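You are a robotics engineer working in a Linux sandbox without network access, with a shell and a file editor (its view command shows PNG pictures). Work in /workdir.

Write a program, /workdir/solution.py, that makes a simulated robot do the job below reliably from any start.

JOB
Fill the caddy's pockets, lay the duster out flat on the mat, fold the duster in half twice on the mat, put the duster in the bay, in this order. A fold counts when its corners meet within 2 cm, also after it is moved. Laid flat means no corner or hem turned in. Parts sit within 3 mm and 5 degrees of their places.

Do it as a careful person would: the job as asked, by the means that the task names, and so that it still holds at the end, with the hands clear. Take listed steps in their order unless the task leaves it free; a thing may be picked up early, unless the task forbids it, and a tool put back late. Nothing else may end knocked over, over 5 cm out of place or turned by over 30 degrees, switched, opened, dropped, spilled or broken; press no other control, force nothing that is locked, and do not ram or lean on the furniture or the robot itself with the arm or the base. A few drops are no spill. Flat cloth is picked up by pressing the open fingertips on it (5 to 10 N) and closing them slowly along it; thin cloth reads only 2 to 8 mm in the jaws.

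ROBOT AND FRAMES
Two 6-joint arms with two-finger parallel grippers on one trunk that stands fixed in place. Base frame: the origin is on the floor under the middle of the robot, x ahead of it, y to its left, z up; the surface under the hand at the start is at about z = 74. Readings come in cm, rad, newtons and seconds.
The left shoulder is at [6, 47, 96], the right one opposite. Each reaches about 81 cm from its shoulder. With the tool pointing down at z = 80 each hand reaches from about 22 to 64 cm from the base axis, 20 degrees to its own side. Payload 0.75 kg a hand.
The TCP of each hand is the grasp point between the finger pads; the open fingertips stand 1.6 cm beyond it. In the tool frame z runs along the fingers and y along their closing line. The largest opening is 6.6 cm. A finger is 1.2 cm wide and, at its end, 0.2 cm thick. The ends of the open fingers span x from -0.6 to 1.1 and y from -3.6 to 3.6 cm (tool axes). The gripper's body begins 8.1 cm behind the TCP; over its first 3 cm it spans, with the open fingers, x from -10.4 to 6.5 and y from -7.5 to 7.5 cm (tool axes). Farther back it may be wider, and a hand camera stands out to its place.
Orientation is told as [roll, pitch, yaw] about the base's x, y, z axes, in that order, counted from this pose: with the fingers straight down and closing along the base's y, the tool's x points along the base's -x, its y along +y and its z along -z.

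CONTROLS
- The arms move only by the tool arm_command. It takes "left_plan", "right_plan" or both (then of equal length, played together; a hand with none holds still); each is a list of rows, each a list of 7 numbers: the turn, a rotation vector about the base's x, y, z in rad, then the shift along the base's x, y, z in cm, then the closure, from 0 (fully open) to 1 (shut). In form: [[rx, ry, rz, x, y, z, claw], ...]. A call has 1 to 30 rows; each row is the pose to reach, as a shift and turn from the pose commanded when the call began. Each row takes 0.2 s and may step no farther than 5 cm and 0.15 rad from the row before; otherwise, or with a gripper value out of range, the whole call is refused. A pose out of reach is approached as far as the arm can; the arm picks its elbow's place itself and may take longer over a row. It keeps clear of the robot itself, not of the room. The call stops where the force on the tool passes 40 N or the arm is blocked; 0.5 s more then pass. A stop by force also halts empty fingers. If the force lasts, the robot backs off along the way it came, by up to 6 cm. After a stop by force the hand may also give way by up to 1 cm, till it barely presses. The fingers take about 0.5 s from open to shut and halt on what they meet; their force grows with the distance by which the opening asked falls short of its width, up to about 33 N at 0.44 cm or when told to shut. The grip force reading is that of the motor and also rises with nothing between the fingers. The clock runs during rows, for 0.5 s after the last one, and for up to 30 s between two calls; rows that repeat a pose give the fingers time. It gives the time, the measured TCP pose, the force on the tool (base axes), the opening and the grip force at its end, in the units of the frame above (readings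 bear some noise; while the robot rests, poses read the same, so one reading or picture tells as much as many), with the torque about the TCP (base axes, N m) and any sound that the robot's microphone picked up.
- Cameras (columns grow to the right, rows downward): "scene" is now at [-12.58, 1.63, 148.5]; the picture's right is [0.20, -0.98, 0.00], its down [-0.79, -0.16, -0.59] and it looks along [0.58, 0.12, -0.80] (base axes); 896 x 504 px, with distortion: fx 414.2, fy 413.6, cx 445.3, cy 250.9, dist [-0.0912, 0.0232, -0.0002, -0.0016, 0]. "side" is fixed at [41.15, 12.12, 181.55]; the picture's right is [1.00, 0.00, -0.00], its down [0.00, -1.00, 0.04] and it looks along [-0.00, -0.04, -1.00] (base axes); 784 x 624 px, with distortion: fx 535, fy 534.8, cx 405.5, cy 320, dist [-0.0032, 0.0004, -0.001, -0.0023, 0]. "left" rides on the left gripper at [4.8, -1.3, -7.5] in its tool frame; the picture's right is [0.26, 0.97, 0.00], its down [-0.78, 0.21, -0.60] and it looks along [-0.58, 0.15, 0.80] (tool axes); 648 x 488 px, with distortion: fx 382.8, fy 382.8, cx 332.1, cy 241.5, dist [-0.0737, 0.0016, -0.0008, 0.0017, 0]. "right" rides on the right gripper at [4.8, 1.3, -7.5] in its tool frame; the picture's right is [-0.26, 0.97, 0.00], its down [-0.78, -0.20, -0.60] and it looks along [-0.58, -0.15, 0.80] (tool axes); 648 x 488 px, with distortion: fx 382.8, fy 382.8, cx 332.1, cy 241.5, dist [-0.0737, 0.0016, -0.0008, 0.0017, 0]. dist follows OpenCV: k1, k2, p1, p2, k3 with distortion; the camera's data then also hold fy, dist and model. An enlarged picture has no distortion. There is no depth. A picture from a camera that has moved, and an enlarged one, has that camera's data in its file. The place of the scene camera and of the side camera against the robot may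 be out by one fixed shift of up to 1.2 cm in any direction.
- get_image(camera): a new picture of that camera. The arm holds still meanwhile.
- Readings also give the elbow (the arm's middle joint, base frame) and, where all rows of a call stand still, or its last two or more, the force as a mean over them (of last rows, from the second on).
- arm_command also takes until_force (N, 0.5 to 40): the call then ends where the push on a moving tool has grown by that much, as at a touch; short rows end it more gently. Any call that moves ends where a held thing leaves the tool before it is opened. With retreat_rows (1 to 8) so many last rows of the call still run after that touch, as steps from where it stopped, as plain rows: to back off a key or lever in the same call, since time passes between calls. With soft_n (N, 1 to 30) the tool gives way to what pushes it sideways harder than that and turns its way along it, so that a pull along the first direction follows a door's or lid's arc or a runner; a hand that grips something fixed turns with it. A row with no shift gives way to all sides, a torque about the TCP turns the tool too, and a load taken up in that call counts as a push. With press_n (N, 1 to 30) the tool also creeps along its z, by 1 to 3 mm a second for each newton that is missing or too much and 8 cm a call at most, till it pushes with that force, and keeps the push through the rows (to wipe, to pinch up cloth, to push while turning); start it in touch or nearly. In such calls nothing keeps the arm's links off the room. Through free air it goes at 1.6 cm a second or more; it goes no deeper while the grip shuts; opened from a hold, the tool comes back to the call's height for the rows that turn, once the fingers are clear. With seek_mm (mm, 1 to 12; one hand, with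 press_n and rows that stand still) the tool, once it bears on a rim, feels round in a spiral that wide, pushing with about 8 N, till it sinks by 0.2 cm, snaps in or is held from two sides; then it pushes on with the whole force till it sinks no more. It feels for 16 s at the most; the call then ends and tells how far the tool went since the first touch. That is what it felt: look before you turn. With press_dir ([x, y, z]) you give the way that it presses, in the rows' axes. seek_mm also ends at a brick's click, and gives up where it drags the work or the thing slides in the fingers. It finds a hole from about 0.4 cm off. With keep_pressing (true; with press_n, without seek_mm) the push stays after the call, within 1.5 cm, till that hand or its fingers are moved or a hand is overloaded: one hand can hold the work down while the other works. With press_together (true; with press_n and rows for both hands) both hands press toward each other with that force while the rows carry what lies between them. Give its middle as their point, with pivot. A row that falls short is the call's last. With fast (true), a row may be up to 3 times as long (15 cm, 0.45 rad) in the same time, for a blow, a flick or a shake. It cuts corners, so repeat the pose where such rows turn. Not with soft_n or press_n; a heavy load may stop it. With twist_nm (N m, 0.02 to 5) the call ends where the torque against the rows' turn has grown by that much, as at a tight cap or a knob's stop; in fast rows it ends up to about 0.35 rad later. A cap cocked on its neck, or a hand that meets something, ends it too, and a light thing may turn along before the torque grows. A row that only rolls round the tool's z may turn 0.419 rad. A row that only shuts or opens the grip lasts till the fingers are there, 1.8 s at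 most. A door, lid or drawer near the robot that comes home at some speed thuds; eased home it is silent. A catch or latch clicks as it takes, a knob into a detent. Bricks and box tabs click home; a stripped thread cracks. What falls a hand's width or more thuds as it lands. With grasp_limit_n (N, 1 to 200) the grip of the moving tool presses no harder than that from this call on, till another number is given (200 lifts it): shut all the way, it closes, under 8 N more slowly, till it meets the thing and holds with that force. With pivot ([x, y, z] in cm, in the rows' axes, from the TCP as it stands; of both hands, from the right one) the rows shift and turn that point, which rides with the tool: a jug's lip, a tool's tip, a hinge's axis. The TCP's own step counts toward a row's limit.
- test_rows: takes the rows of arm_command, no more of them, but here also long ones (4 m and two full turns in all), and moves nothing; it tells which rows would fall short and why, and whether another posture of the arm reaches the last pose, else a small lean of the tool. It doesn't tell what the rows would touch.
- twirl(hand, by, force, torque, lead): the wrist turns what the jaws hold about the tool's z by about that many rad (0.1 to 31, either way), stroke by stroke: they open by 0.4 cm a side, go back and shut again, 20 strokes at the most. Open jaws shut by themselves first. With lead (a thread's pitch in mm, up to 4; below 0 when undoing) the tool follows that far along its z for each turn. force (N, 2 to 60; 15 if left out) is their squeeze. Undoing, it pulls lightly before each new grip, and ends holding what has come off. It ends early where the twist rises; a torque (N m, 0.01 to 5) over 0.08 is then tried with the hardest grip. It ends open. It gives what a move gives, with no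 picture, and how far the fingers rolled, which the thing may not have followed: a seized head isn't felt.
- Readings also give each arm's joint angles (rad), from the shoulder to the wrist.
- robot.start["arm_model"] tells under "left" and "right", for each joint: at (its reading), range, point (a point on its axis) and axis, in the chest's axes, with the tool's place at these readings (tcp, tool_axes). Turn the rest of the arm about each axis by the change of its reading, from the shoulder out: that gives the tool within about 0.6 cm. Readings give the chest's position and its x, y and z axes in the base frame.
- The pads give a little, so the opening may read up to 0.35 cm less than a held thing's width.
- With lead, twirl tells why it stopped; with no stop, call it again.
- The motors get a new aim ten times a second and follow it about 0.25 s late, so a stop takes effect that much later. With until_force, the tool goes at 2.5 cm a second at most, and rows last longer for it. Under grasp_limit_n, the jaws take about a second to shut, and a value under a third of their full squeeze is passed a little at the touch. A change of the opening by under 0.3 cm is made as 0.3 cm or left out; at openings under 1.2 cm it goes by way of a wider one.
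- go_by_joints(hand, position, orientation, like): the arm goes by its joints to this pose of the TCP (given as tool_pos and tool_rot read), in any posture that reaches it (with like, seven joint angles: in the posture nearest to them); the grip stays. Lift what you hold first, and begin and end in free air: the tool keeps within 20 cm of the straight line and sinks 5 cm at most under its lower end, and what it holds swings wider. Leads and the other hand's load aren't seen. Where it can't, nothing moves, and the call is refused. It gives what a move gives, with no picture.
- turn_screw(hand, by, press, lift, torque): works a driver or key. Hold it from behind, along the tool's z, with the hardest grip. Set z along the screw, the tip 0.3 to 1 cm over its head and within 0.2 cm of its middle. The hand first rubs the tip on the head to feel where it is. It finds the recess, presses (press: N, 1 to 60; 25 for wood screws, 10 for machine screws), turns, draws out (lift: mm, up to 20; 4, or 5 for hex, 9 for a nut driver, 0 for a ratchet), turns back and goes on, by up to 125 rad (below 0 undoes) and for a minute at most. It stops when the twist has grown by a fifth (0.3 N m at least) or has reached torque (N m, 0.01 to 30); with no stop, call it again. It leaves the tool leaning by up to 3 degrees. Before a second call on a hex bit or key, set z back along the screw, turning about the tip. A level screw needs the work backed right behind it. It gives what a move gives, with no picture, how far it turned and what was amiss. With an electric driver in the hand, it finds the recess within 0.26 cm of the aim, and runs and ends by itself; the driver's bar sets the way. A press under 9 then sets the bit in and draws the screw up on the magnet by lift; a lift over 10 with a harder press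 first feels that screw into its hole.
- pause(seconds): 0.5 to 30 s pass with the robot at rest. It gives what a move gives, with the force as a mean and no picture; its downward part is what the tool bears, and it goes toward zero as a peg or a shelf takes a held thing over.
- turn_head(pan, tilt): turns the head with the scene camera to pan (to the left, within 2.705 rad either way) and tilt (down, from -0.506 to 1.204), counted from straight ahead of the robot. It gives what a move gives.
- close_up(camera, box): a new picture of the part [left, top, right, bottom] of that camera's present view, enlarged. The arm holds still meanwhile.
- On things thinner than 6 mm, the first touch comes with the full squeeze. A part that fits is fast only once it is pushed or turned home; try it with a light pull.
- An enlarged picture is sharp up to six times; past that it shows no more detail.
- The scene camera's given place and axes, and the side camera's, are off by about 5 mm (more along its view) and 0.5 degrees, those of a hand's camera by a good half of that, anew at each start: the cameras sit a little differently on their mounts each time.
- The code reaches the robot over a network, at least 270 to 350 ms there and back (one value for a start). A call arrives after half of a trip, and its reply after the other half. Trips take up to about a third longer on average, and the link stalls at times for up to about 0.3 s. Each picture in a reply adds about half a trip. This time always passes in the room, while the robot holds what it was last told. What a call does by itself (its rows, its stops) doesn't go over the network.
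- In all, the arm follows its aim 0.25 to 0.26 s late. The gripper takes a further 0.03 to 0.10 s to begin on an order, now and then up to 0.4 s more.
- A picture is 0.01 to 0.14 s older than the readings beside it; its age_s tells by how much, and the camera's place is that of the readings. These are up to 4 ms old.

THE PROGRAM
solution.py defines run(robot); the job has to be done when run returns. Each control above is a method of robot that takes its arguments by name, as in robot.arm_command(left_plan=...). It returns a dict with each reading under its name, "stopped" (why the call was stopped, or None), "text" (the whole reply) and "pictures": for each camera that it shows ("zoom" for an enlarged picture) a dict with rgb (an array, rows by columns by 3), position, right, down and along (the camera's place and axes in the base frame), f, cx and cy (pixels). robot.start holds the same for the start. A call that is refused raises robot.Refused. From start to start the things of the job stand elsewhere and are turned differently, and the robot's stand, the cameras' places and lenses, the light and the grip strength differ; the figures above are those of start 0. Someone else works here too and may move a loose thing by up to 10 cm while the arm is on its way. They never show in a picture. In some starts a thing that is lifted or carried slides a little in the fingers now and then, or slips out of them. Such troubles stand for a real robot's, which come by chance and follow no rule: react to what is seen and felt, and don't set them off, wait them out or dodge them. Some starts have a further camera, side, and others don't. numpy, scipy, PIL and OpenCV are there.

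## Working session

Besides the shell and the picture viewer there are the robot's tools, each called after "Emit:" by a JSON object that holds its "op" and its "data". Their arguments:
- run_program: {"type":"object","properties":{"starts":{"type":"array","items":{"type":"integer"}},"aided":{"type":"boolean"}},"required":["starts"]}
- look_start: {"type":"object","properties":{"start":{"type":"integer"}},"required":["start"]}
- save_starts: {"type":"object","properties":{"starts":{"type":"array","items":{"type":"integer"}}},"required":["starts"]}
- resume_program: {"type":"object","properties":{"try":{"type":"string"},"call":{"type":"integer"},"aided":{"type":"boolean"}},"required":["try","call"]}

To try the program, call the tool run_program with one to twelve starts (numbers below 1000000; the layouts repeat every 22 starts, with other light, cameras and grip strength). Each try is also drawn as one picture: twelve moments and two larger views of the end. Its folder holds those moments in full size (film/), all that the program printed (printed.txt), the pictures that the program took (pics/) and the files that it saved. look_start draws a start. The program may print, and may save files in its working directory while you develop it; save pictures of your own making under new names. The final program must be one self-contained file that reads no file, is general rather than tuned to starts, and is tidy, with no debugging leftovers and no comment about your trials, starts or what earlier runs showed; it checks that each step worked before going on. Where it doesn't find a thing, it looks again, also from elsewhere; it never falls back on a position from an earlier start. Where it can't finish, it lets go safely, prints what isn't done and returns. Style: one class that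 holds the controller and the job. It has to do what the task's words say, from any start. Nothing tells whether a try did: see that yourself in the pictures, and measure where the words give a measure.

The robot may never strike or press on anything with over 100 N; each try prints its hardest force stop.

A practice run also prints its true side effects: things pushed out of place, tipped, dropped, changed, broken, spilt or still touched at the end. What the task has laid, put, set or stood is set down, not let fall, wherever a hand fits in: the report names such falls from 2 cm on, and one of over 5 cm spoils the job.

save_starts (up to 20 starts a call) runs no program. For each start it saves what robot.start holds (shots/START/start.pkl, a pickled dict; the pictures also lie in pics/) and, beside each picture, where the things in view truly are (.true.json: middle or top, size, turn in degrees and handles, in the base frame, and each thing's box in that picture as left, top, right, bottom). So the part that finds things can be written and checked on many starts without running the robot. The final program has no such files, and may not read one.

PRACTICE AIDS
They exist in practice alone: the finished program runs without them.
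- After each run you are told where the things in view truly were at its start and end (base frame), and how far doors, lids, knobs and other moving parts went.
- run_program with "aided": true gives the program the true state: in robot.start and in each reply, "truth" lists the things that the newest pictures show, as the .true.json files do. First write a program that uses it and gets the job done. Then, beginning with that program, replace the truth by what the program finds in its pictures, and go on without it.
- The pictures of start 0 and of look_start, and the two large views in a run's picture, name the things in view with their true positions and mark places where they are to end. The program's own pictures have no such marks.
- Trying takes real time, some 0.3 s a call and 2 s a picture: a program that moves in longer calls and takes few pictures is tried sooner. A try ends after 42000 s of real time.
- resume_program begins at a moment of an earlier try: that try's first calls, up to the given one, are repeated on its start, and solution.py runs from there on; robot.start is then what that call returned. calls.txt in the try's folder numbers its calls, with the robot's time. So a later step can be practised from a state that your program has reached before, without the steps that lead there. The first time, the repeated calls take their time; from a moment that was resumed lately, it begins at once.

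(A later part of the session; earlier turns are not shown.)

```bash
cd /workdir; cat src/d_ctrl.py; cat src/a_geom.py
```

```text
# ---------------------------------------------------------------- the job

class CaddyJob:
    """The controller of the two arms and the cameras, and the job that they do."""

    def __init__(self, robot):
        self.robot = robot
        self.state = robot.start
        chest = np.array(self.state["chest position"], float)
        self.arms = {hand: arm_shape(self.state["arm_model"][hand], chest, SIDE[hand]) for hand in SIDE}
        self.aim = {hand: self.reading(hand) for hand in SIDE}
        self.gap = {hand: self.state[hand + "_opening"] for hand in SIDE}
        self.posture = {hand: [float(angle) for angle in self.state[hand + "_joint angles"]] for hand in SIDE}
        self.frame = {name: view_of(picture) for name, picture in self.state["pictures"].items()}
        self.scene_fix = (np.eye(3), np.zeros(3))
        self.shots = {hand: [] for hand in SIDE}
        self.mat = None
        self.caddy = None
        self.found = {}
        self.doubted = set()
        self.handled = Counter()
        self.failures = Counter()
        self.laid = None
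        self.dice = np.random.default_rng(0)
        self.began = time.monotonic()

    # ------------------------------------------------------------ moving

    def call(self, control, **arguments):
        try:
            reply = getattr(self.robot, control)(**arguments)
        except self.robot.Refused as refusal:
            return {"stopped": "refused", "text": str(refusal)}
        if "left_tool_pos" in reply:
            self.state = reply
        return reply

    def note(self, text):
        print(text)

    def reading(self, hand):
        return (np.array(self.state[hand + "_tool_pos"], float),
                Rotation.from_euler("xyz", self.state[hand + "_tool_rot"]).as_matrix() @ DOWNWARD)

    def pose(self, hand):
        """Where the tool really is."""
        return true_pose(self.arms[hand], *self.reading(hand))

    def goal(self, hand):
        """Where the tool is told to be; it trails this by friction and load."""
        return true_pose(self.arms[hand], *self.aim[hand])

    def opening(self, hand):
        return self.state[hand + "_opening"]

    def travel(self, paths, speed=18.0, rows=1, rest=0, **options):
        """Lead hands through waypoints (place, axes, gap); None keeps a value. True unless stopped."""
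        route = [{hand: (*self.goal(hand), self.gap[hand]) for hand in paths}]
        for points in zip(*paths.values()):
            ends = {hand: [old if new is None else new for old, new in zip(route[-1][hand], (*point, None, None, None))]
                    for hand, point in zip(paths, points)}
            route += rows_between(self.arms, route[-1], ends, speed * ROW_TIME, 0.13, rows)
        plan, last = [], {hand: (*self.aim[hand], self.gap[hand]) for hand in paths}
        for row in route[1:]:
            ends = {hand: (*motor_pose(self.arms[hand], place, axes), gap) for hand, (place, axes, gap) in row.items()}
            plan += rows_between(self.arms, last, ends, 4.9, 0.146, 1)
            last = ends
        plan += plan[-1:] * rest
        return all(self.play(plan[first:first + 30], options) for first in range(0, len(plan), 30))

    def play(self, rows, options):
        plans = {hand + "_plan": [] for hand in rows[0]}
        for row in rows:
            for hand, (place, axes, gap) in row.items():
                change = np.r_[turn_of(axes @ self.aim[hand][1].T), place - self.aim[hand][0]]
                plans[hand + "_plan"].append([*change.tolist(), float(np.clip(1 - gap / FULL_GAP, 0, 1))])
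        reply = self.call("arm_command", **plans, **options)
        stopped = reply["stopped"] or "out of reach" in reply["text"]
        if stopped:
            self.call("pause", seconds=0.5)
        for hand, (place, axes, gap) in rows[-1].items():
            self.aim[hand] = self.reading(hand) if stopped else (place, axes)
            self.gap[hand] = gap
        return not stopped

    def move(self, hand, place=None, axes=None, gap=None, **options):
        return self.travel({hand: [(place, axes, gap)]}, **options)

    def shift(self, hand, offset, **options):
        return self.move(hand, self.goal(hand)[0] + offset, **options)

    def making_up(self, hand, pose):
        """The command for a pose, with what the tool now lacks of its command added."""
        now, goal = self.pose(hand), self.goal(hand)
        return goal[0] + pose[0] - now[0], pose[1] @ now[1].T @ goal[1]

    def steer(self, hand, pose, **options):
        return self.move(hand, *self.making_up(hand, pose), rest=1, **options)

    def home(self, hand):
        return self.arms[hand].shoulder + [24.0, 6.0 * SIDE[hand], 6.0]

    def way_home(self, hand):
        place, axes = self.goal(hand)
        return [(np.r_[place[:2], max(place[2], TABLE + 15)], axes), (), (self.home(hand), tool_axes(0.0), FULL_GAP)]

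    def park(self, *hands):
        """Take hands up and out of the scene camera's view of the table; by its joints, an arm that is stuck."""
        self.travel({hand: self.way_home(hand) for hand in hands}, speed=22, rest=1)
        for hand in hands:
            if norm(self.pose(hand)[0] - self.home(hand)) > 8:
                self.travel({hand: self.way_home(hand)}, speed=22, rest=1)
            if norm(self.pose(hand)[0] - self.home(hand)) > 8:
                self.call("go_by_joints", hand=hand, position=self.home(hand).tolist(), orientation=[0, 0, 0],
                          like=self.posture[hand])
            if norm(self.reading(hand)[0] - self.aim[hand][0]) > 1.2:
                self.call("pause", seconds=0.5)
                self.aim[hand] = self.reading(hand)

    # ------------------------------------------------------------ looking

    def grab(self, camera, box=None):
        if box is None:
            self.frame[camera] = view_of(self.call("get_image", camera=camera)["pictures"][camera])
            return self.frame[camera]
        return view_of(self.call("close_up", camera=camera, box=box)["pictures"]["zoom"])

    def levelled(self, view):
        rotation, shift = self.scene_fix
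        return posed(view, view.place + shift, rotation @ view.axes)

    def scene(self, points=None):
        """A picture of the scene camera: all of its view, or enlarged round these points."""
        if points is None:
            return self.levelled(self.grab("scene"))
        whole = self.levelled(self.frame["scene"])
        pixels = project(whole, points).reshape(-1, 2)
        size = np.array(whole.rgb.shape[1::-1])
        low = np.clip(pixels.min(0), 0, size - 40)
        high = np.clip(pixels.max(0), low + 39, size)
        return self.levelled(self.grab("scene", [int(value) for value in np.r_[low, high]]))

    def shoot(self, hand):
        return Bag(view=self.grab(hand), reading=self.reading(hand))

    def glance(self, hand):
        return hand_view(self.arms[hand], self.shoot(hand))

    # ------------------------------------------------------------ calibrating

    def find_table(self):
        """Face the mat and level the scene camera on it."""
        for pan, tilt in ((-0.1, 0.9), (0.4, 0.8), (-0.6, 0.8), (0.0, 0.6)):
            self.call("turn_head", pan=pan, tilt=tilt)
            self.call("pause", seconds=0.5)
            self.mat = find_mat(self.scene())
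            if self.mat is None:
                continue
            view = self.scene(at_height(square(self.mat.centre, 22), 0.0))
            found = align_to_mat(view, self.mat, at_height(self.mat.centre, 0.0), True)
            if found:
                self.scene_fix = (found[0].axes @ view.axes.T, found[0].place - view.place)
                return True
        return False

    def mat_viewpoints(self, hand, count):
        """Poses, as unlike one another as can be, from which the hand's camera sees the mat."""
        arm, rng, poses = self.arms[hand], np.random.default_rng(0), []
        for _ in range(4000):
            place = at_height(self.mat.centre + rng.uniform([-22, -40], [12, 40]), rng.uniform(17, 27))
            axes = tool_axes(heading(place - arm.shoulder) + rng.uniform(-1.3, 1.3), rng.uniform(-0.3, 0.7))
            sight = axes @ [-0.45, 0, 0.89]
            spot = place[:2] - sight[:2] * (place[2] - TABLE + 3) / sight[2]
            if (np.abs(spot - self.mat.centre).max() < 14 and place[0] > 27 and place[1] * SIDE[hand] > -14
                    and reaches(arm, place, axes, 1.5)):
                poses.append((place, axes))
        angles = np.array([inverse(arm, *pose) for pose in poses]) * [2, 1, 1, 1, 1, 0.6]
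        chosen = [int(norm(angles - np.median(angles, 0)).argmin())]
        while len(chosen) < count:
            chosen.append(int(norm(angles[:, None] - angles[chosen]).min(1).argmax()))
        order = chosen[:1]
        while len(order) < count:
            order.append(min(set(chosen) - set(order), key=lambda k: norm(angles[k] - angles[order[-1]])))
        return [poses[k] for k in order]

    def refit_arm(self, hand):
        """Find the joint offsets, base shift and camera mount that explain all pictures of the mat."""
        arm, shots = self.arms[hand], self.shots[hand]
        doubt = np.repeat([0.04, 0.04, 0.9, 0.3, 0.006], 3)

        def residuals(errors):
            parts = [errors / doubt]
            for shot in shots:
                view = hand_view(arm, shot, errors)
                parts += [turn_of(view.axes @ shot.true.axes.T) / 0.0015, (view.place - shot.true.place) / 0.06]
            return np.concatenate(parts)

        fit = least_squares(residuals, arm.errors, loss="soft_l1", f_scale=2.0, x_scale=doubt)
        arm.errors = fit.x
        return float(np.median(np.abs(fit.fun[15:])))

    def calibrate(self, hand):
        arm = self.arms[hand]
        for place, axes in self.mat_viewpoints(hand, 8):
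            self.move(hand, place, axes, FULL_GAP, speed=22, rest=3)
            shot = self.shoot(hand)
            found = align_to_mat(hand_view(arm, shot), self.mat, self.pose(hand)[0], len(self.shots[hand]) < 3)
            if found:
                shot.true = found[0]
                self.shots[hand].append(shot)
                spread = self.refit_arm(hand)
        return len(self.shots[hand]) >= 5 and spread < 1.5
"""Fill the service caddy, then lay the duster flat, fold it twice and stow it in the bay.

Lengths are in cm and angles in rad. All places are told in a table frame: the base frame as the
scene camera sees it once that camera has been levelled on the cutting mat. Each arm is calibrated
into the same frame from its hand camera's pictures of the mat.
"""
import time
from collections import Counter
from functools import lru_cache, partial
from itertools import chain, permutations, product
from operator import attrgetter, itemgetter
from types import SimpleNamespace as Bag

import cv2
import numpy as np
from scipy import ndimage
from scipy.optimize import least_squares
from scipy.spatial.distance import cdist
from scipy.spatial.transform import Rotation

LEFT, RIGHT = "left", "right"
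SIDE = {LEFT: 1.0, RIGHT: -1.0}
UP = np.array([0.0, 0.0, 1.0])
TABLE = 74.0
DOWNWARD = np.diag([-1.0, 1.0, -1.0])
FULL_GAP = 6.59
TIP = np.array([0.3, 0.0, 1.65])
HAND_CAMERA = np.array([4.8, 0.0, -7.5])
ROW_TIME = 0.2
MAT_HALF, MAT_CELL = 18.5, 37.0 / 8.5


# ---------------------------------------------------------------- geometry

def turn(vector):
    return cv2.Rodrigues(np.asarray(vector, float))[0]


def turn_of(matrix):
    return Rotation.from_matrix(matrix).as_rotvec()


def about_y(angle):
    c, s = np.cos(angle), np.sin(angle)
    return np.array([[c, 0, s], [0, 1, 0], [-s, 0, c]])


def about_z(angle):
    c, s = np.cos(angle), np.sin(angle)
    return np.array([[c, -s, 0], [s, c, 0], [0, 0, 1]])


def wrap(angle, period=2 * np.pi):
    return (angle + period / 2) % period - period / 2


def norm(vectors):
    return np.linalg.norm(vectors, axis=-1)


def unit(vectors):
    vectors = np.asarray(vectors, float)
    return vectors / np.maximum(norm(vectors), 1e-9)[..., None]


def heading(vector):
    return float(np.arctan2(vector[1], vector[0]))


def toward(angle):
    return np.array([np.cos(angle), np.sin(angle)])


def across(vectors):
    """The plane vectors turned a quarter to the left."""
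    vectors = np.asarray(vectors, float)
    return np.stack([-vectors[..., 1], vectors[..., 0]], -1)


def at_height(points, height):
    """The plane points raised to this height over the table."""
    points = np.asarray(points, float)[..., :2]
    return np.concatenate([points, np.broadcast_to(TABLE + height, points.shape[:-1])[..., None]], -1)


def square(centre, half, yaw=0.0):
    """Corners of a rectangle, counter-clockwise from the one at +x, +y."""
    return np.asarray(centre)[:2] + (np.array([[1, 1], [-1, 1], [-1, -1], [1, -1]]) * half) @ about_z(yaw)[:2, :2].T


def level(vector):
    return np.r_[vector[:2], 0.0]


def tool_axes(yaw, lean=0.0, roll=0.0):
    """A tool that faces yaw and closes across it, with its fingers leaning forward and rolled to the left."""
    return about_z(yaw) @ turn([roll, 0, 0]) @ about_y(np.pi - lean)


# ---------------------------------------------------------------- kinematics

def arm_shape(model, chest, side):
    """Link lengths of an arm, with room for the errors that the calibration finds."""
    point, tcp = np.array(model["point"]), np.array(model["tcp"])
    upper = point[3] - point[1]
    slope = np.arctan2(upper[:2] @ toward(-side * model["at"][0]), upper[2])
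    return Bag(side=side, shoulder=point[1] + chest, upper=norm(upper), crank=slope - model["at"][1],
               fore=norm(point[5] - point[3]), hand=norm(tcp - point[5]),
               limits=np.delete(np.array(model["range"]), 2, 0), errors=np.zeros(15))


def forward(arm, q):
    swing, elbow = about_z(-arm.side * q[0]), q[1] + q[2]
    axes = swing @ about_y(elbow) @ about_z(-arm.side * q[3]) @ about_y(q[4]) @ about_z(-arm.side * q[5])
    wrist = (arm.upper * about_y(q[1] + arm.crank) + arm.fore * about_y(elbow))[:, 2]
    return arm.shoulder + swing @ wrist + arm.hand * axes[:, 2], axes


def inverse(arm, place, axes, spare=1e-3):
    """Joint angles with the elbow up and the wrist bent down; a stretched arm if out of reach."""
    wrist = place - arm.hand * axes[:, 2] - arm.shoulder
    span = min(norm(wrist), arm.upper + arm.fore - spare)
    slope = np.arctan2(norm(wrist[:2]), wrist[2])
    up = np.arccos(np.clip((arm.upper ** 2 + span ** 2 - arm.fore ** 2) / (2 * arm.upper * span), -1, 1))
    down = np.arccos(np.clip((arm.fore ** 2 + span ** 2 - arm.upper ** 2) / (2 * arm.fore * span), -1, 1))
    rest = (about_z(heading(wrist)) @ about_y(slope + down)).T @ axes
    return np.array([-arm.side * heading(wrist), slope - up - arm.crank, up + down + arm.crank,
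                     -arm.side * np.arctan2(rest[1, 2], rest[0, 2]), np.arccos(np.clip(rest[2, 2], -1, 1)),
                     -arm.side * np.arctan2(rest[2, 1], -rest[2, 0])])


def true_pose(arm, place, axes, errors=None):
    """Where the tool really is when the motors read this pose."""
    errors = arm.errors if errors is None else errors
    place, axes = forward(arm, inverse(arm, place, axes) + errors[:6])
    return place + errors[6:9], axes


def motor_pose(arm, place, axes):
    """What the motors must read for the tool to be really at this pose, or as near as the arm reaches."""
    q = inverse(arm, place - arm.errors[6:9], axes, 0.9) - arm.errors[:6]
    return forward(arm, np.clip(q, arm.limits[:, 0] + 0.09, arm.limits[:, 1] - 0.03))


def reaches(arm, place, axes, spare=1.2, twist=1.9):
    """Whether the arm takes this pose clear of its limits and of a straight wrist."""
    place = place - arm.errors[6:9]
    if norm(place - arm.hand * axes[:, 2] - arm.shoulder) > arm.upper + arm.fore - spare:
        return False
    q = inverse(arm, place, axes) - arm.errors[:6]
    inside = np.all(q > arm.limits[:, 0] + 0.12) and np.all(q < arm.limits[:, 1] - [0.12, 0.06, 0.12, 0.12, 0.12, 0.12])
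    return bool(inside and q[4] > 0.25 and abs(q[3]) < twist)


def rows_between(arms, starts, ends, stride, twist, least):
    """Even steps from one (place, axes, gap) of each hand to another, none longer than given.

    The tools go straight, and turn the way that their joints can follow.
    """
    angles = {hand: [inverse(arms[hand], *pose[:2]) for pose in (starts[hand], ends[hand])] for hand in starts}

    def between(hand, part):
        (place, _, gap), (q, end_q) = starts[hand], angles[hand]
        return (place + part * (ends[hand][0] - place), forward(arms[hand], q + part * (end_q - q))[1],
                gap + part * (ends[hand][2] - gap))

    count = least
    for hand in starts:
        axes = [between(hand, part)[1] for part in np.linspace(0, 1, 7)]
        swing = 6 * max(norm(turn_of(after @ before.T)) for before, after in zip(axes, axes[1:]))
        count = max(count, norm(ends[hand][0] - starts[hand][0]) / stride, swing / twist)
    count = int(np.ceil(count - 1e-6))
    return [{hand: between(hand, part) for hand in starts} for part in np.arange(1, count + 1) / count]


def run_up(arm, place, axes):
    """Waypoints down to a pose that leave each joint running one fixed way, so that its friction repeats."""
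    q = inverse(arm, place, axes)
    rise = inverse(arm, place + 1.5 * UP, axes) - q
    return [forward(arm, q + np.where(rise > -1e-3, 1, -1) * np.maximum(np.abs(rise), 0.022)), (), (place, axes)]


@lru_cache(None)
def hull_of(gap):
    """Points on the gripper's outside in the tool frame; the first eight are the finger ends."""
    points = []
    for z in (1.65, 0.8, *np.arange(0.0, -7.1, -1.0)):
        half, thick = min(0.6 + 0.27 * (1.7 - z), 2.4), min(0.25 + 0.52 * (1.7 - z), 4.0)
        points += [[0.3 + x, side * (gap / 2 + y), z] for x in np.linspace(-half, half, 2 if z > 0 else 4)
                   for side in (-1, 1) for y in np.linspace(0, thick, 2 if z > -2 else 3)]
    blocks = [((-2, -0.5, 1, 2.5), np.linspace(-7.5, 7.5, 11), (-8, -11)),
              ((3.7, 5.1, 6.5), np.linspace(-2.7, 2.7, 5), (-5.6, -7.1, -8.6)),
              (np.linspace(-12, -3.5, 7), np.linspace(-3, 3, 5), (-8, -11.5, -15)),
              ((-4, 0, 4), (-4, 0, 4), (-15, -20, -23))]
    return np.array(points + [[x, y, z] for xs, ys, zs in blocks for x in xs for y in ys for z in zs], float)


def body(place, axes, gap):
    return place + hull_of(gap) @ axes.T


def tip_offset(axes):
    """From the TCP to the point midway between the fingertips' lowest edges."""
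    return axes @ (TIP + [0.6 * np.clip(-axes[2, 0] / 0.2, -1, 1), 0, 0])


def tip_pose(spot, axes):
    return spot - tip_offset(axes), axes


# ---------------------------------------------------------------- cameras

def view_of(picture):
    u, _, vt = np.linalg.svd(np.stack([picture["right"], picture["down"], picture["along"]], 1))
    return Bag(rgb=picture["rgb"], axes=u @ vt, place=np.array(picture["position"], float),
               focal=np.array([picture["f"], picture.get("fy", picture["f"])], float),
               centre=np.array([picture["cx"], picture["cy"]], float),
               dist=np.array(picture.get("dist", np.zeros(5)), float), maps={})


def posed(view, place, axes):
    return Bag(**{**vars(view), "place": place, "axes": axes})


def nudged(view, change, pivot):
    """The view turned by change[:3] about the pivot, then shifted by change[3:]."""
    rotation = turn(change[:3])
    return posed(view, pivot + rotation @ (view.place - pivot) + change[3:], rotation @ view.axes)


def project(view, points):
    local = (np.asarray(points, float) - view.place) @ view.axes
    x, y = np.moveaxis(local[..., :2] / np.maximum(local[..., 2:], 1e-3), -1, 0)
    k1, k2, p1, p2, k3 = view.dist
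    r2 = np.minimum(x * x + y * y, 2.5)
    gain = 1 + r2 * (k1 + r2 * (k2 + r2 * k3))
    bent = [x * gain + 2 * p1 * x * y + p2 * (r2 + 2 * x * x), y * gain + p1 * (r2 + 2 * y * y) + 2 * p2 * x * y]
    return np.stack(bent, -1) * view.focal + view.centre


def rays(view, pixels):
    plain = (np.asarray(pixels, float) - view.centre) / view.focal
    if view.dist.any() and plain.size:
        plain = cv2.undistortPoints(plain.reshape(-1, 1, 2), np.eye(3), view.dist).reshape(plain.shape)
    return np.concatenate([plain, np.ones(plain.shape[:-1] + (1,))], -1) @ view.axes.T


def on_level(view, pixels, height=0.0):
    """Where the pixels' rays meet the level plane at this height over the table."""
    ray = rays(view, pixels)
    return view.place + ray * ((TABLE + height - view.place[2]) / np.minimum(ray[..., 2], -0.02))[..., None]


def in_picture(view, pixels, margin=3):
    size = np.array(view.rgb.shape[1::-1])
    return np.all((pixels > margin) & (pixels < size - 1 - margin), -1)


def sample(image, pixels, outside=np.nan):
    flat = np.asarray(pixels, np.float32).reshape(-1, 2)
    grid = np.concatenate([flat, np.zeros((1000 - len(flat) % 1000, 2), np.float32)]).reshape(-1, 1000, 2)
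    values = cv2.remap(image.astype(np.float32, copy=False), grid, None, cv2.INTER_LINEAR,
                       borderMode=cv2.BORDER_CONSTANT, borderValue=(outside,) * 4)
    return values.reshape((-1,) + image.shape[2:])[:len(flat)].reshape(np.shape(pixels)[:-1] + image.shape[2:])


def colours(view):
    """Smoothed, white-balanced colour, hue (degrees), saturation and value of a view, and its plainest masks."""
    if not view.maps:
        smooth = cv2.GaussianBlur(view.rgb.astype(np.float32), (0, 0), 0.8)
        sparse = smooth[::6, ::6].reshape(-1, 3)
        greys = sparse[(np.ptp(sparse, axis=1) < 0.2 * sparse.max(1)) & (sparse.max(1) > 70)]
        if len(greys) > 200:
            smooth /= np.median(greys / greys.mean(1, keepdims=True), 0)
        hue, sat, val = cv2.split(cv2.cvtColor(smooth, cv2.COLOR_RGB2HSV))
        view.maps.update(smooth=smooth, hue=hue, sat=sat, val=val,
                         green=(hue > 115) & (hue < 180) & (sat > 0.3) & (val > 35),
                         pale=(sat < 0.2) & (val > 95))
    return Bag(**view.maps)


def peak_offsets(score, steps, least, weight=1.0):
    """For each row of scores, the place of its best peak between the steps, and whether it has one."""
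    score = np.nan_to_num(score)
    peaks = (score == ndimage.maximum_filter1d(score, 3, 1)) & (score > least)
    rating = (score * weight * peaks)[:, 1:-1]
    best = rating.argmax(1) + 1
    before, top, after = (score[np.arange(len(best)), best + k] for k in (-1, 0, 1))
    shift = 0.5 * (before - after) / np.minimum(before - 2 * top + after, -1e-6)
    return steps[best] + np.clip(shift, -1, 1) * (steps[1] - steps[0]), rating.max(1) > 0


def profiles(view, image, points, tangents, steps):
    """Cuts through the image across model edges: their pixels, normals (to the left) and values."""
    pixels = project(view, points)
    along = unit(project(view, points + 0.05 * tangents) - pixels)
    normals = -across(along)
    cuts = pixels[:, None] + steps[None, :, None] * normals[:, None]
    return pixels, normals, np.mean([sample(image, cuts + k * along[:, None]) for k in (-1.5, 0, 1.5)], 0)


def misfit(view, match):
    return np.sum((project(view, match.points) - match.pixels) * match.normals, -1)


# ---------------------------------------------------------------- the mat

def mat_lines(mat):
    """Points on the mat's grid lines and on its rim, their tangents, and which lie on the grid."""
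    run = np.arange(-17.0, 17.1, 0.85)
    free = run[np.abs(wrap(run, MAT_CELL)) > 0.4]
    lines = [(k * MAT_CELL, free, side) for k in range(-4, 5) for side in (0, 1)]
    lines += [(MAT_HALF, run, side) for side in range(4)]
    points, tangents, grid = [], [], []
    for offset, stops, side in lines:
        out = toward(mat.yaw + side * np.pi / 2)
        points.append(at_height(mat.centre + offset * out - stops[:, None] * across(out), 0.0))
        tangents.append(np.tile(np.r_[-across(out), 0], (len(stops), 1)))
        grid.append(np.full(len(stops), offset < MAT_HALF))
    return np.vstack(points), np.vstack(tangents), np.concatenate(grid)


def match_mat(view, mat, reach):
    points, tangents, grid = mat_lines(mat)
    seen = in_picture(view, project(view, points)) & ((points - view.place) @ view.axes[:, 2] > 3)
    maps, steps = colours(view), np.arange(-reach - 3, reach + 3.1, 0.5)
    pixels, normals, cut = profiles(view, np.dstack([maps.smooth[..., 0], maps.green]),
                                    points[seen], tangents[seen], steps)
    red, green = cut[..., 0], cut[..., 1]
    inner, middle, outer = red[:, :-12], red[:, 6:-6], red[:, 12:]
    line = (middle - (inner + outer) / 2) * (middle > np.maximum(inner, outer)) * (green[:, 12:] > 0.9)
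    rim = (red[:, 8:-4] - red[:, 4:-8]) / 4 * (green[:, 12:] < 0.1)
    offsets, good = peak_offsets(np.where(grid[seen, None], line, rim) * (green[:, :-12] > 0.9), steps[6:-6], 3.5)
    return Bag(points=points[seen][good], normals=normals[good],
               pixels=(pixels + offsets[:, None] * normals)[good])


def mat_votes(view, stride):
    """Sparse pixels that show mat (+1) or bare table (-1)."""
    maps = colours(view)
    green = cv2.morphologyEx(maps.green.astype(np.uint8), cv2.MORPH_OPEN, np.ones((5, 5), np.uint8))
    votes = (green * 1.0 - maps.pale)[::stride, ::stride]
    rows, columns = np.nonzero(votes)
    return np.stack([columns, rows], -1) * float(stride), votes[rows, columns]


def mat_overlap(spots, votes, centre, yaw, softness):
    local = (spots[:, :2] - centre) @ about_z(yaw)[:2, :2]
    wrong = np.minimum((MAT_HALF - np.abs(local).max(1)) * votes, 0)
    return np.sqrt(np.log1p((wrong / softness) ** 2))


def find_mat(view):
    """The mat's centre and yaw as this view shows them, or None."""
    pixels, votes = mat_votes(view, 3)
    spots = on_level(view, pixels)
    near = norm(spots[:, :2]) < 110
    if np.sum(votes[near] > 0) < 150:
        return None
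    guess = np.r_[np.median(spots[near & (votes > 0), :2], 0), 0.0]
    near &= norm(spots[:, :2] - guess[:2]) < 36
    fits = []
    for guess[2] in (-0.5, 0.0, 0.5):
        fit = least_squares(lambda a: mat_overlap(spots[near], votes[near], a[:2], a[2], 2.0), guess)
        fits.append(least_squares(lambda a: mat_overlap(spots[near], votes[near], a[:2], a[2], 0.4), fit.x))
    best = min(fits, key=lambda fit: fit.cost).x
    return Bag(centre=best[:2], yaw=wrap(best[2], np.pi / 2))


def align_to_mat(view, mat, pivot, rough):
    """The view moved till it agrees with the mat, with the edge matches that bear it out, or None."""
    if rough:
        pixels, votes = mat_votes(view, 8)
        change = np.zeros(6)
        for softness in (1.0, 0.3):
            change = least_squares(lambda a: np.r_[
                mat_overlap(on_level(nudged(view, a, pivot), pixels), votes, mat.centre, mat.yaw, softness),
                a[:3] / 0.03, a[3:] / 0.2], change, max_nfev=25).x
        view = nudged(view, change, pivot)
    for reach in (13, 6, 3):
        match = match_mat(view, mat, reach)
        if len(match.points) < 80:
            return None
        fit = least_squares(lambda a: np.r_[misfit(nudged(view, a, pivot), match), 3 * a[:3], 0.1 * a[3:]],
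                            np.zeros(6), loss="cauchy", f_scale=reach / 6)
        view = nudged(view, fit.x, pivot)
    good = np.abs(misfit(view, match)) < 0.7
    if good.mean() < 0.7 or good.sum() < 80:
        return None
    return view, Bag(**{key: value[good] for key, value in vars(match).items()})


def hand_view(arm, shot, errors=None):
    """A hand camera's picture with the place that the camera really had."""
    errors = arm.errors if errors is None else errors
    place, axes = true_pose(arm, *shot.reading, errors)
    mount = shot.reading[1].T @ (shot.view.place - shot.reading[0]) + errors[9:12]
    return posed(shot.view, place + axes @ mount, axes @ turn(errors[12:]) @ shot.reading[1].T @ shot.view.axes)
```

```bash
cd /workdir; sed -n 268,330p src/f_duster.py; cat src/b_cloth.py
```

```text
            paths[hand].append((centre + SIDE[hand] * hold.width / 2 * toward(line), height, about_y(-roll) @ axes))
        return paths

    def hand_span(self):
        return float(norm(self.tip(LEFT) - self.tip(RIGHT)))

    def hang_between(self, hold, centre, height, **options):
        """Lift what both hands hold, and swing it square to the robot."""
        left, right = self.tip(LEFT)[:2], self.tip(RIGHT)[:2]
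        start, twist = (left + right) / 2, wrap(heading(left - right) - np.pi / 2)
        hold.width = self.hand_span() + 0.8
        self.carry(self.apart(hold, [(start + part ** 2 * (centre - start), part * height, np.pi / 2 + twist * (1 - part ** 2))
                                     for part in np.linspace(0.25, 1, 4)]), **options)

    def pull_taut(self, hold, centre, height):
        """Draw the hands apart till the cloth holds them back."""
        while hold.width < 42 and hold.width - self.hand_span() < 1.7 and all(map(self.holds_cloth, SIDE)):
            hold.width += 2.0
            self.carry(self.apart(hold, [(centre, height)]), rest=1)
        hold.width = self.hand_span() + 0.8

    def spread(self, duster, hold, way, on_mat):
        """Hang the duster between both hands and lay it down, moving this way along x."""
        if not self.pinch(hold.poses, 4.5 if hold.facing else 4.3, duster.centre):
            self.put_back(*SIDE)
            return
        way = np.array([way, 0])
        self.hang_between(hold, self.work_centre(False) - 8 * way, 30.0)
        self.pull_taut(hold, self.work_centre(False) - 8 * way, 30.0)
        end = self.work_centre(on_mat) + (CLOTH / 2 - (6.0 if hold.facing else 1.8)) * way
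        end[1] = max(end[1], self.mat.centre[1] - 25 + hold.width / 2)
        self.laid = [end + [0, side * hold.width / 2] for side in (1, -1)]
        self.carry(self.apart(hold, [(end - 31 * way, 28.0)]), rest=3)
        self.lay_down(self.apart(hold, [(end - 17 * way, 15.0), (end - 4.5 * way, 4.2)]))
        hold.width -= 0.0 if hold.facing else min(2.4, hold.width - 17.5)
        self.lay_down(self.apart(hold, [(end, 1.0)]))
        if hold.facing:
            self.smooth_out({hand: 2.6 * way for hand in SIDE})
        else:
            self.smooth_out({hand: 0.8 * way + [0, 2 * SIDE[hand]] for hand in SIDE}, 1.5)

    def trail(self, duster, hand, pose):
        """Hang the duster from one pinch, so that it untwists, and trail it across the bench."""
        if not self.pinch({hand: pose}, inward=duster.centre):
            self.park(hand)
            return
        start, end = self.work_centre(False) + {LEFT: [[1, -16], [-6, 22]], RIGHT: [[11, 14], [-10, -12]]}[hand]
        axes = tool_axes(heading(start - self.arms[hand].shoulder[:2]))
        self.carry({hand: [(self.tip(hand), 15.0, pose[1]), ((self.tip(hand)[:2] + start) / 2, 36.0, axes),
                           (start, 36.0, axes)]}, speed=16)
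        self.lay_down({hand: [(start + part * (end - start), height, axes)
                              for part, height in ((0.5, 19.0), (0.9, 4.5), (1.0, 1.5))]})
        self.smooth_out({hand: 1.5 * unit(end - start)})
        self.laid = [end, end]

    def bend_back(self, shape, corner):
        """Grip a corner that stands up by its faces and bend it the other way, so that it stays flat."""
        inward, options = bisector(shape, corner), []
        spot = shape.corners[corner] + 1.9 * inward
        for hand, side in product(SIDE, (1, -1)):
            yaw, shoulder = heading(side * across(inward)), self.arms[hand].shoulder[:2]
            pose, twist = self.stance(hand, at_height(spot, 0.45), yaw, gap=5.0), abs(wrap(yaw - heading(spot - shoulder)))
            if pose and twist < 2.2:


# ---------------------------------------------------------------- the duster

CLOTH = 29.3
TIME_LIMIT = 36000.0
CORNER_GAP = 2.0
WIDE_GAP = 6.5
FOUR_PLIES = 0.28
OUTLINE_STEP = 0.25
WAYS_TO_REACH = sorted(product(0.075 * np.arange(-3, 11), np.arange(0, 1.1, 0.06), (0, 0.1, 0.25)),
                       key=lambda way: np.dot(np.abs(way), [0.45, 1, 3]))
CORNER_WEIGHTS = [4.0, 0.8, -0.9, -3.0, -2.0, 1.9, -3.2]


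def pressing(force):
    """The options of a move that bears down on the cloth with this force."""
    return {"press_n": force, "press_dir": [0, 0, -1]}


def yellowness(view):
    red, green, blue = np.moveaxis(colours(view).smooth, -1, 0)
    return (np.minimum(red, green) - blue - 1.5 * np.maximum(0.68 * red - green, 0)) / (red + green + blue + 25)


def find_duster(view, region, height=0.2):
    """The largest yellow patch within these corners, as an even, counter-clockwise outline at this height."""
    score = yellowness(view)
    inside = np.zeros(score.shape, np.uint8)
    rim = np.linspace(region, np.roll(region, -1, 0), 12, axis=1).reshape(-1, 2)
    cv2.fillPoly(inside, [project(view, at_height(rim, 1.0)).astype(np.int32)], 1)
    labels, count = ndimage.label((score > 0.095) & (inside > 0))
    if not count:
        return None
    patch = labels == np.bincount(labels[labels > 0]).argmax()
    mask = ndimage.binary_dilation(patch, iterations=4) & (score > 0.45 * np.median(score[patch]))
    pixels = max(cv2.findContours(mask.astype(np.uint8), cv2.RETR_EXTERNAL, cv2.CHAIN_APPROX_NONE)[0], key=len)[:, 0]
    spots = ndimage.gaussian_filter1d(on_level(view, pixels, height)[:, :2], 1.5, axis=0, mode="wrap")
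    area = cv2.contourArea(spots.astype(np.float32), True)
    if abs(area) < 60:
        return None
    spots = np.vstack([spots, spots[:1]])[::int(np.sign(area))]
    run = np.r_[0, np.cumsum(norm(np.diff(spots, axis=0)))]
    outline = np.stack([np.interp(np.arange(0, run[-1], OUTLINE_STEP), run, row) for row in spots.T], -1)
    moments = cv2.moments(outline.astype(np.float32))
    return Bag(outline=outline, area=abs(area), view=view, whole=bool(in_picture(view, pixels).all()),
               shape=fit_shape(outline), centre=np.array([moments["m10"], moments["m01"]]) / moments["m00"])


def depth_in(outline, points):
    """How far plane points lie inside an outline; below zero outside."""
    flat = np.reshape(points, (-1, 2))
    distances = cdist(flat, outline)
    nearest = distances.argmin(1)
    inward = across(np.roll(outline, -2, 0) - np.roll(outline, 2, 0))[nearest]
    return (distances.min(1) * np.sign(np.sum((flat - outline[nearest]) * inward, -1))).reshape(np.shape(points)[:-1])


def bends(outline, reach):
    """How far the outline turns left at each point, between chords of this length."""
    steps = int(round(reach / OUTLINE_STEP))
    before, after = outline - np.roll(outline, steps, 0), np.roll(outline, -steps, 0) - outline
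    return np.arctan2(np.sum(across(before) * after, -1), np.sum(before * after, -1))


def bulge(outline, first, last):
    """How far the outline strays from its chord between two of its points."""
    run = np.roll(outline, -first, 0)[:(last - first) % len(outline) + 1]
    return float(np.abs((run - run[0]) @ across(unit(run[-1] - run[0]))).max())


def cloth_near(duster, spot, radius, step):
    """Pixels of the cloth round a spot, clear of its outline."""
    offsets = np.mgrid[-radius:radius:step, -radius:radius:step].reshape(2, -1).T
    points = spot + offsets[norm(offsets) < radius]
    depth = depth_in(duster.outline, points)
    return project(duster.view, at_height(points[depth >= min(0.35, depth.max())], 0.2))


def lightness(view):
    smooth = colours(view).smooth
    return cv2.GaussianBlur(np.log(smooth[..., 0] + smooth[..., 1] + 10), (0, 0), 0.6)


def outline_tips(duster, laid):
    """The points of the outline, each with the odds that it is one of the duster's own corners.

    A corner is crisp and evenly lit, and lies far from where the duster was last held. The end of
    a fold is blunt, has a grey sheen, or has an inner edge running into it.
    """
    outline, light = duster.outline, lightness(duster.view)
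    slope, yellow = np.hypot(*np.gradient(light)), yellowness(duster.view)
    whole = cloth_near(duster, duster.centre, 20, 0.7)
    plain_slope, plain_yellow = (np.median(sample(image, whole, 0)) for image in (slope, yellow))
    trailing = np.zeros(len(outline)) if laid is None else cdist(outline, np.linspace(*laid, 30)).min(1)
    fine, middle = bends(outline, 0.5), bends(outline, 2.0)
    sharp = bends(outline, 0.75) + middle
    tips = []
    for index in np.nonzero((sharp == ndimage.maximum_filter1d(sharp, 19, mode="wrap")) & (middle > 0.5))[0]:
        close, wide = (cloth_near(duster, outline[index], radius, 0.2) for radius in (2.0, 4.0))
        rough = np.ptp(np.percentile(sample(light, wide, 0), [3, 97]))
        signs = [min(fine[index], 1.3), min(middle[index], 1.6),
                 np.log(np.percentile(sample(slope, close, 0), 97) / plain_slope + 0.01),
                 1 - np.percentile(sample(yellow, close, 0), 5) / plain_yellow, rough,
                 trailing[index] / max(trailing.max(), 1), 1]
        tips.append(Bag(index=int(index), spot=outline[index], rough=rough, signs=signs,
                        odds=float(1 / (1 + np.exp(-np.dot(CORNER_WEIGHTS, signs))))))
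    return tips


def pair_merit(duster, a, b):
    """What a pass from two tips is worth: most when they are the ends of one hem."""
    length = norm(a.spot - b.spot)
    strays = min(bulge(duster.outline, a.index, b.index), bulge(duster.outline, b.index, a.index))
    hem = np.exp(-(strays / 2.0) ** 2) * min(length / 27, 1) ** 2 * (length < CLOTH + 2)
    both, neither = a.odds * b.odds, (1 - a.odds) * (1 - b.odds)
    return (both * (0.85 + 0.15 * hem if length < CLOTH + 2 else 0.55)
            + (1 - both - neither) * (0.3 + 0.4 * hem) + neither * 0.15)


def fit_rectangle(outline):
    """The rectangle that follows most of an outline."""
    centre, size, angle = cv2.minAreaRect(outline.astype(np.float32))
    yaw = wrap(np.radians(angle), np.pi / 2)
    size = size if abs(wrap(np.radians(angle), np.pi)) <= np.pi / 4 else size[::-1]
    a = least_squares(lambda a: (np.abs((outline - a[:2]) @ about_z(a[4])[:2, :2]) - a[2:4]).max(1),
                      np.r_[centre, np.array(size) / 2, yaw], loss="soft_l1", f_scale=0.15).x
    return Bag(centre=a[:2], size=2 * a[2:4], yaw=a[4])


def fit_side(outline, start, end):
    """The line, as a point and a direction, that the outline follows midway between these two points."""
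    along = (outline - start) @ unit(end - start) / norm(end - start)
    aside = (outline - start) @ across(unit(end - start))
    near = (np.abs(along - 0.5) < 0.34) & (np.abs(aside) < 4)
    if near.sum() >= 8:
        line = least_squares(lambda a: a[0] + a[1] * along[near] - aside[near], [0, 0], loss="soft_l1", f_scale=0.15).x
        start, end = np.array([start, end]) + np.cumsum(line)[:, None] * across(unit(end - start))
    return start, unit(end - start)


def fit_shape(outline):
    """The four straight sides of an outline. Corners run far left, near left, near right, far right."""
    shape = fit_rectangle(outline)
    shape.outline = outline
    box = square(shape.centre, shape.size / 2, shape.yaw)
    lines = [fit_side(outline, *ends) for ends in zip(box, np.roll(box, -1, 0))]
    shape.corners = np.array([a + u * np.linalg.lstsq(np.stack([u, -v], 1), b - a, rcond=None)[0][0]
                              for (a, u), (b, v) in zip(lines[-1:] + lines[:-1], lines)])
    sides = np.roll(shape.corners, -1, 0) - shape.corners
    shape.sides, shape.blunt = norm(sides), cdist(shape.corners, outline).min(1)
    shape.skew = float(np.abs(np.sum(unit(sides) * unit(np.roll(sides, 1, 0)), 1)).max())
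    shape.stray = float(np.abs(np.min([(outline - a) @ across(u) for a, u in lines], 0)).max())
    return shape


def has_shape(shape, depth, width, within):
    """Whether a shape is a whole rectangle of about this size along x and along y."""
    errors = np.r_[shape.sides - [depth, width, depth, width], shape.blunt, shape.stray, 7 * shape.skew]
    return bool(np.abs(errors).max() < within)


def is_flat(shape):
    return has_shape(shape, CLOTH, CLOTH, 1.15)


def is_strip(shape):
    """Whether a shape is that of the duster with its halves square on one another, the crease toward the robot."""
    depths, lengths = shape.sides[::2], shape.sides[1::2]
    return bool(np.abs(depths - 14.15).max() < 1.15 and np.ptp(depths) < 0.95 and np.abs(lengths - 29.6).max() < 0.8
                and shape.blunt.max() < 1.2 and shape.stray < 1.3 and shape.skew < 0.09)


def corner_gap(packet):
    """About how far the packet's four corners lie apart, told by how far any of them sticks out."""
    if packet is None or not has_shape(packet, CLOTH / 2 + 0.5, CLOTH / 2 + 0.5, 3.2):
        return np.inf
    ends, shut = packet.corners[2:], packet.corners[2]
    points = (packet.outline - shut) @ np.array([across(unit(ends[1] - ends[0])), unit(ends.mean(0) - shut)]).T
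    points = points[points.min(1) > 8]
    reach = points.max(0)
    return float(1.2 + 1.2 * np.maximum(reach - 14.5, 0).sum() + 0.5 * norm(points - reach).min())


def middle_line(shape):
    """For each hand, its end of the shape's middle line and the heading from there along it."""
    ends = {LEFT: shape.corners[:2].mean(0), RIGHT: shape.corners[2:].mean(0)}
    line = heading(ends[LEFT] - ends[RIGHT])
    return ends, {LEFT: line - np.pi, RIGHT: line}


def bisector(shape, corner):
    """The way from a corner into the shape."""
    return unit(unit(np.roll(shape.corners, -corner, 0)[[1, -1]] - shape.corners[corner]).sum(0))


def standing_corner(duster, shape):
    """Which corner of an otherwise open duster stands up, as its shaded face shows, or None."""
    if np.abs(shape.sides - CLOTH).max() > 1.6 or np.sort(shape.blunt)[1] > 1.15:
        return None
    light = lightness(duster.view)
    plain = np.median(sample(light, cloth_near(duster, duster.centre, 20, 0.7), 0))
    for corner in np.argsort(-shape.blunt):
        near = cloth_near(duster, shape.corners[corner] + (shape.blunt[corner] + 0.8) * bisector(shape, corner), 2.6, 0.15)
        if 1.15 <= shape.blunt[corner] < 3.2 and np.percentile(sample(light, near, 0), 2) < plain - 0.08:
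            return int(corner)
    return None
```

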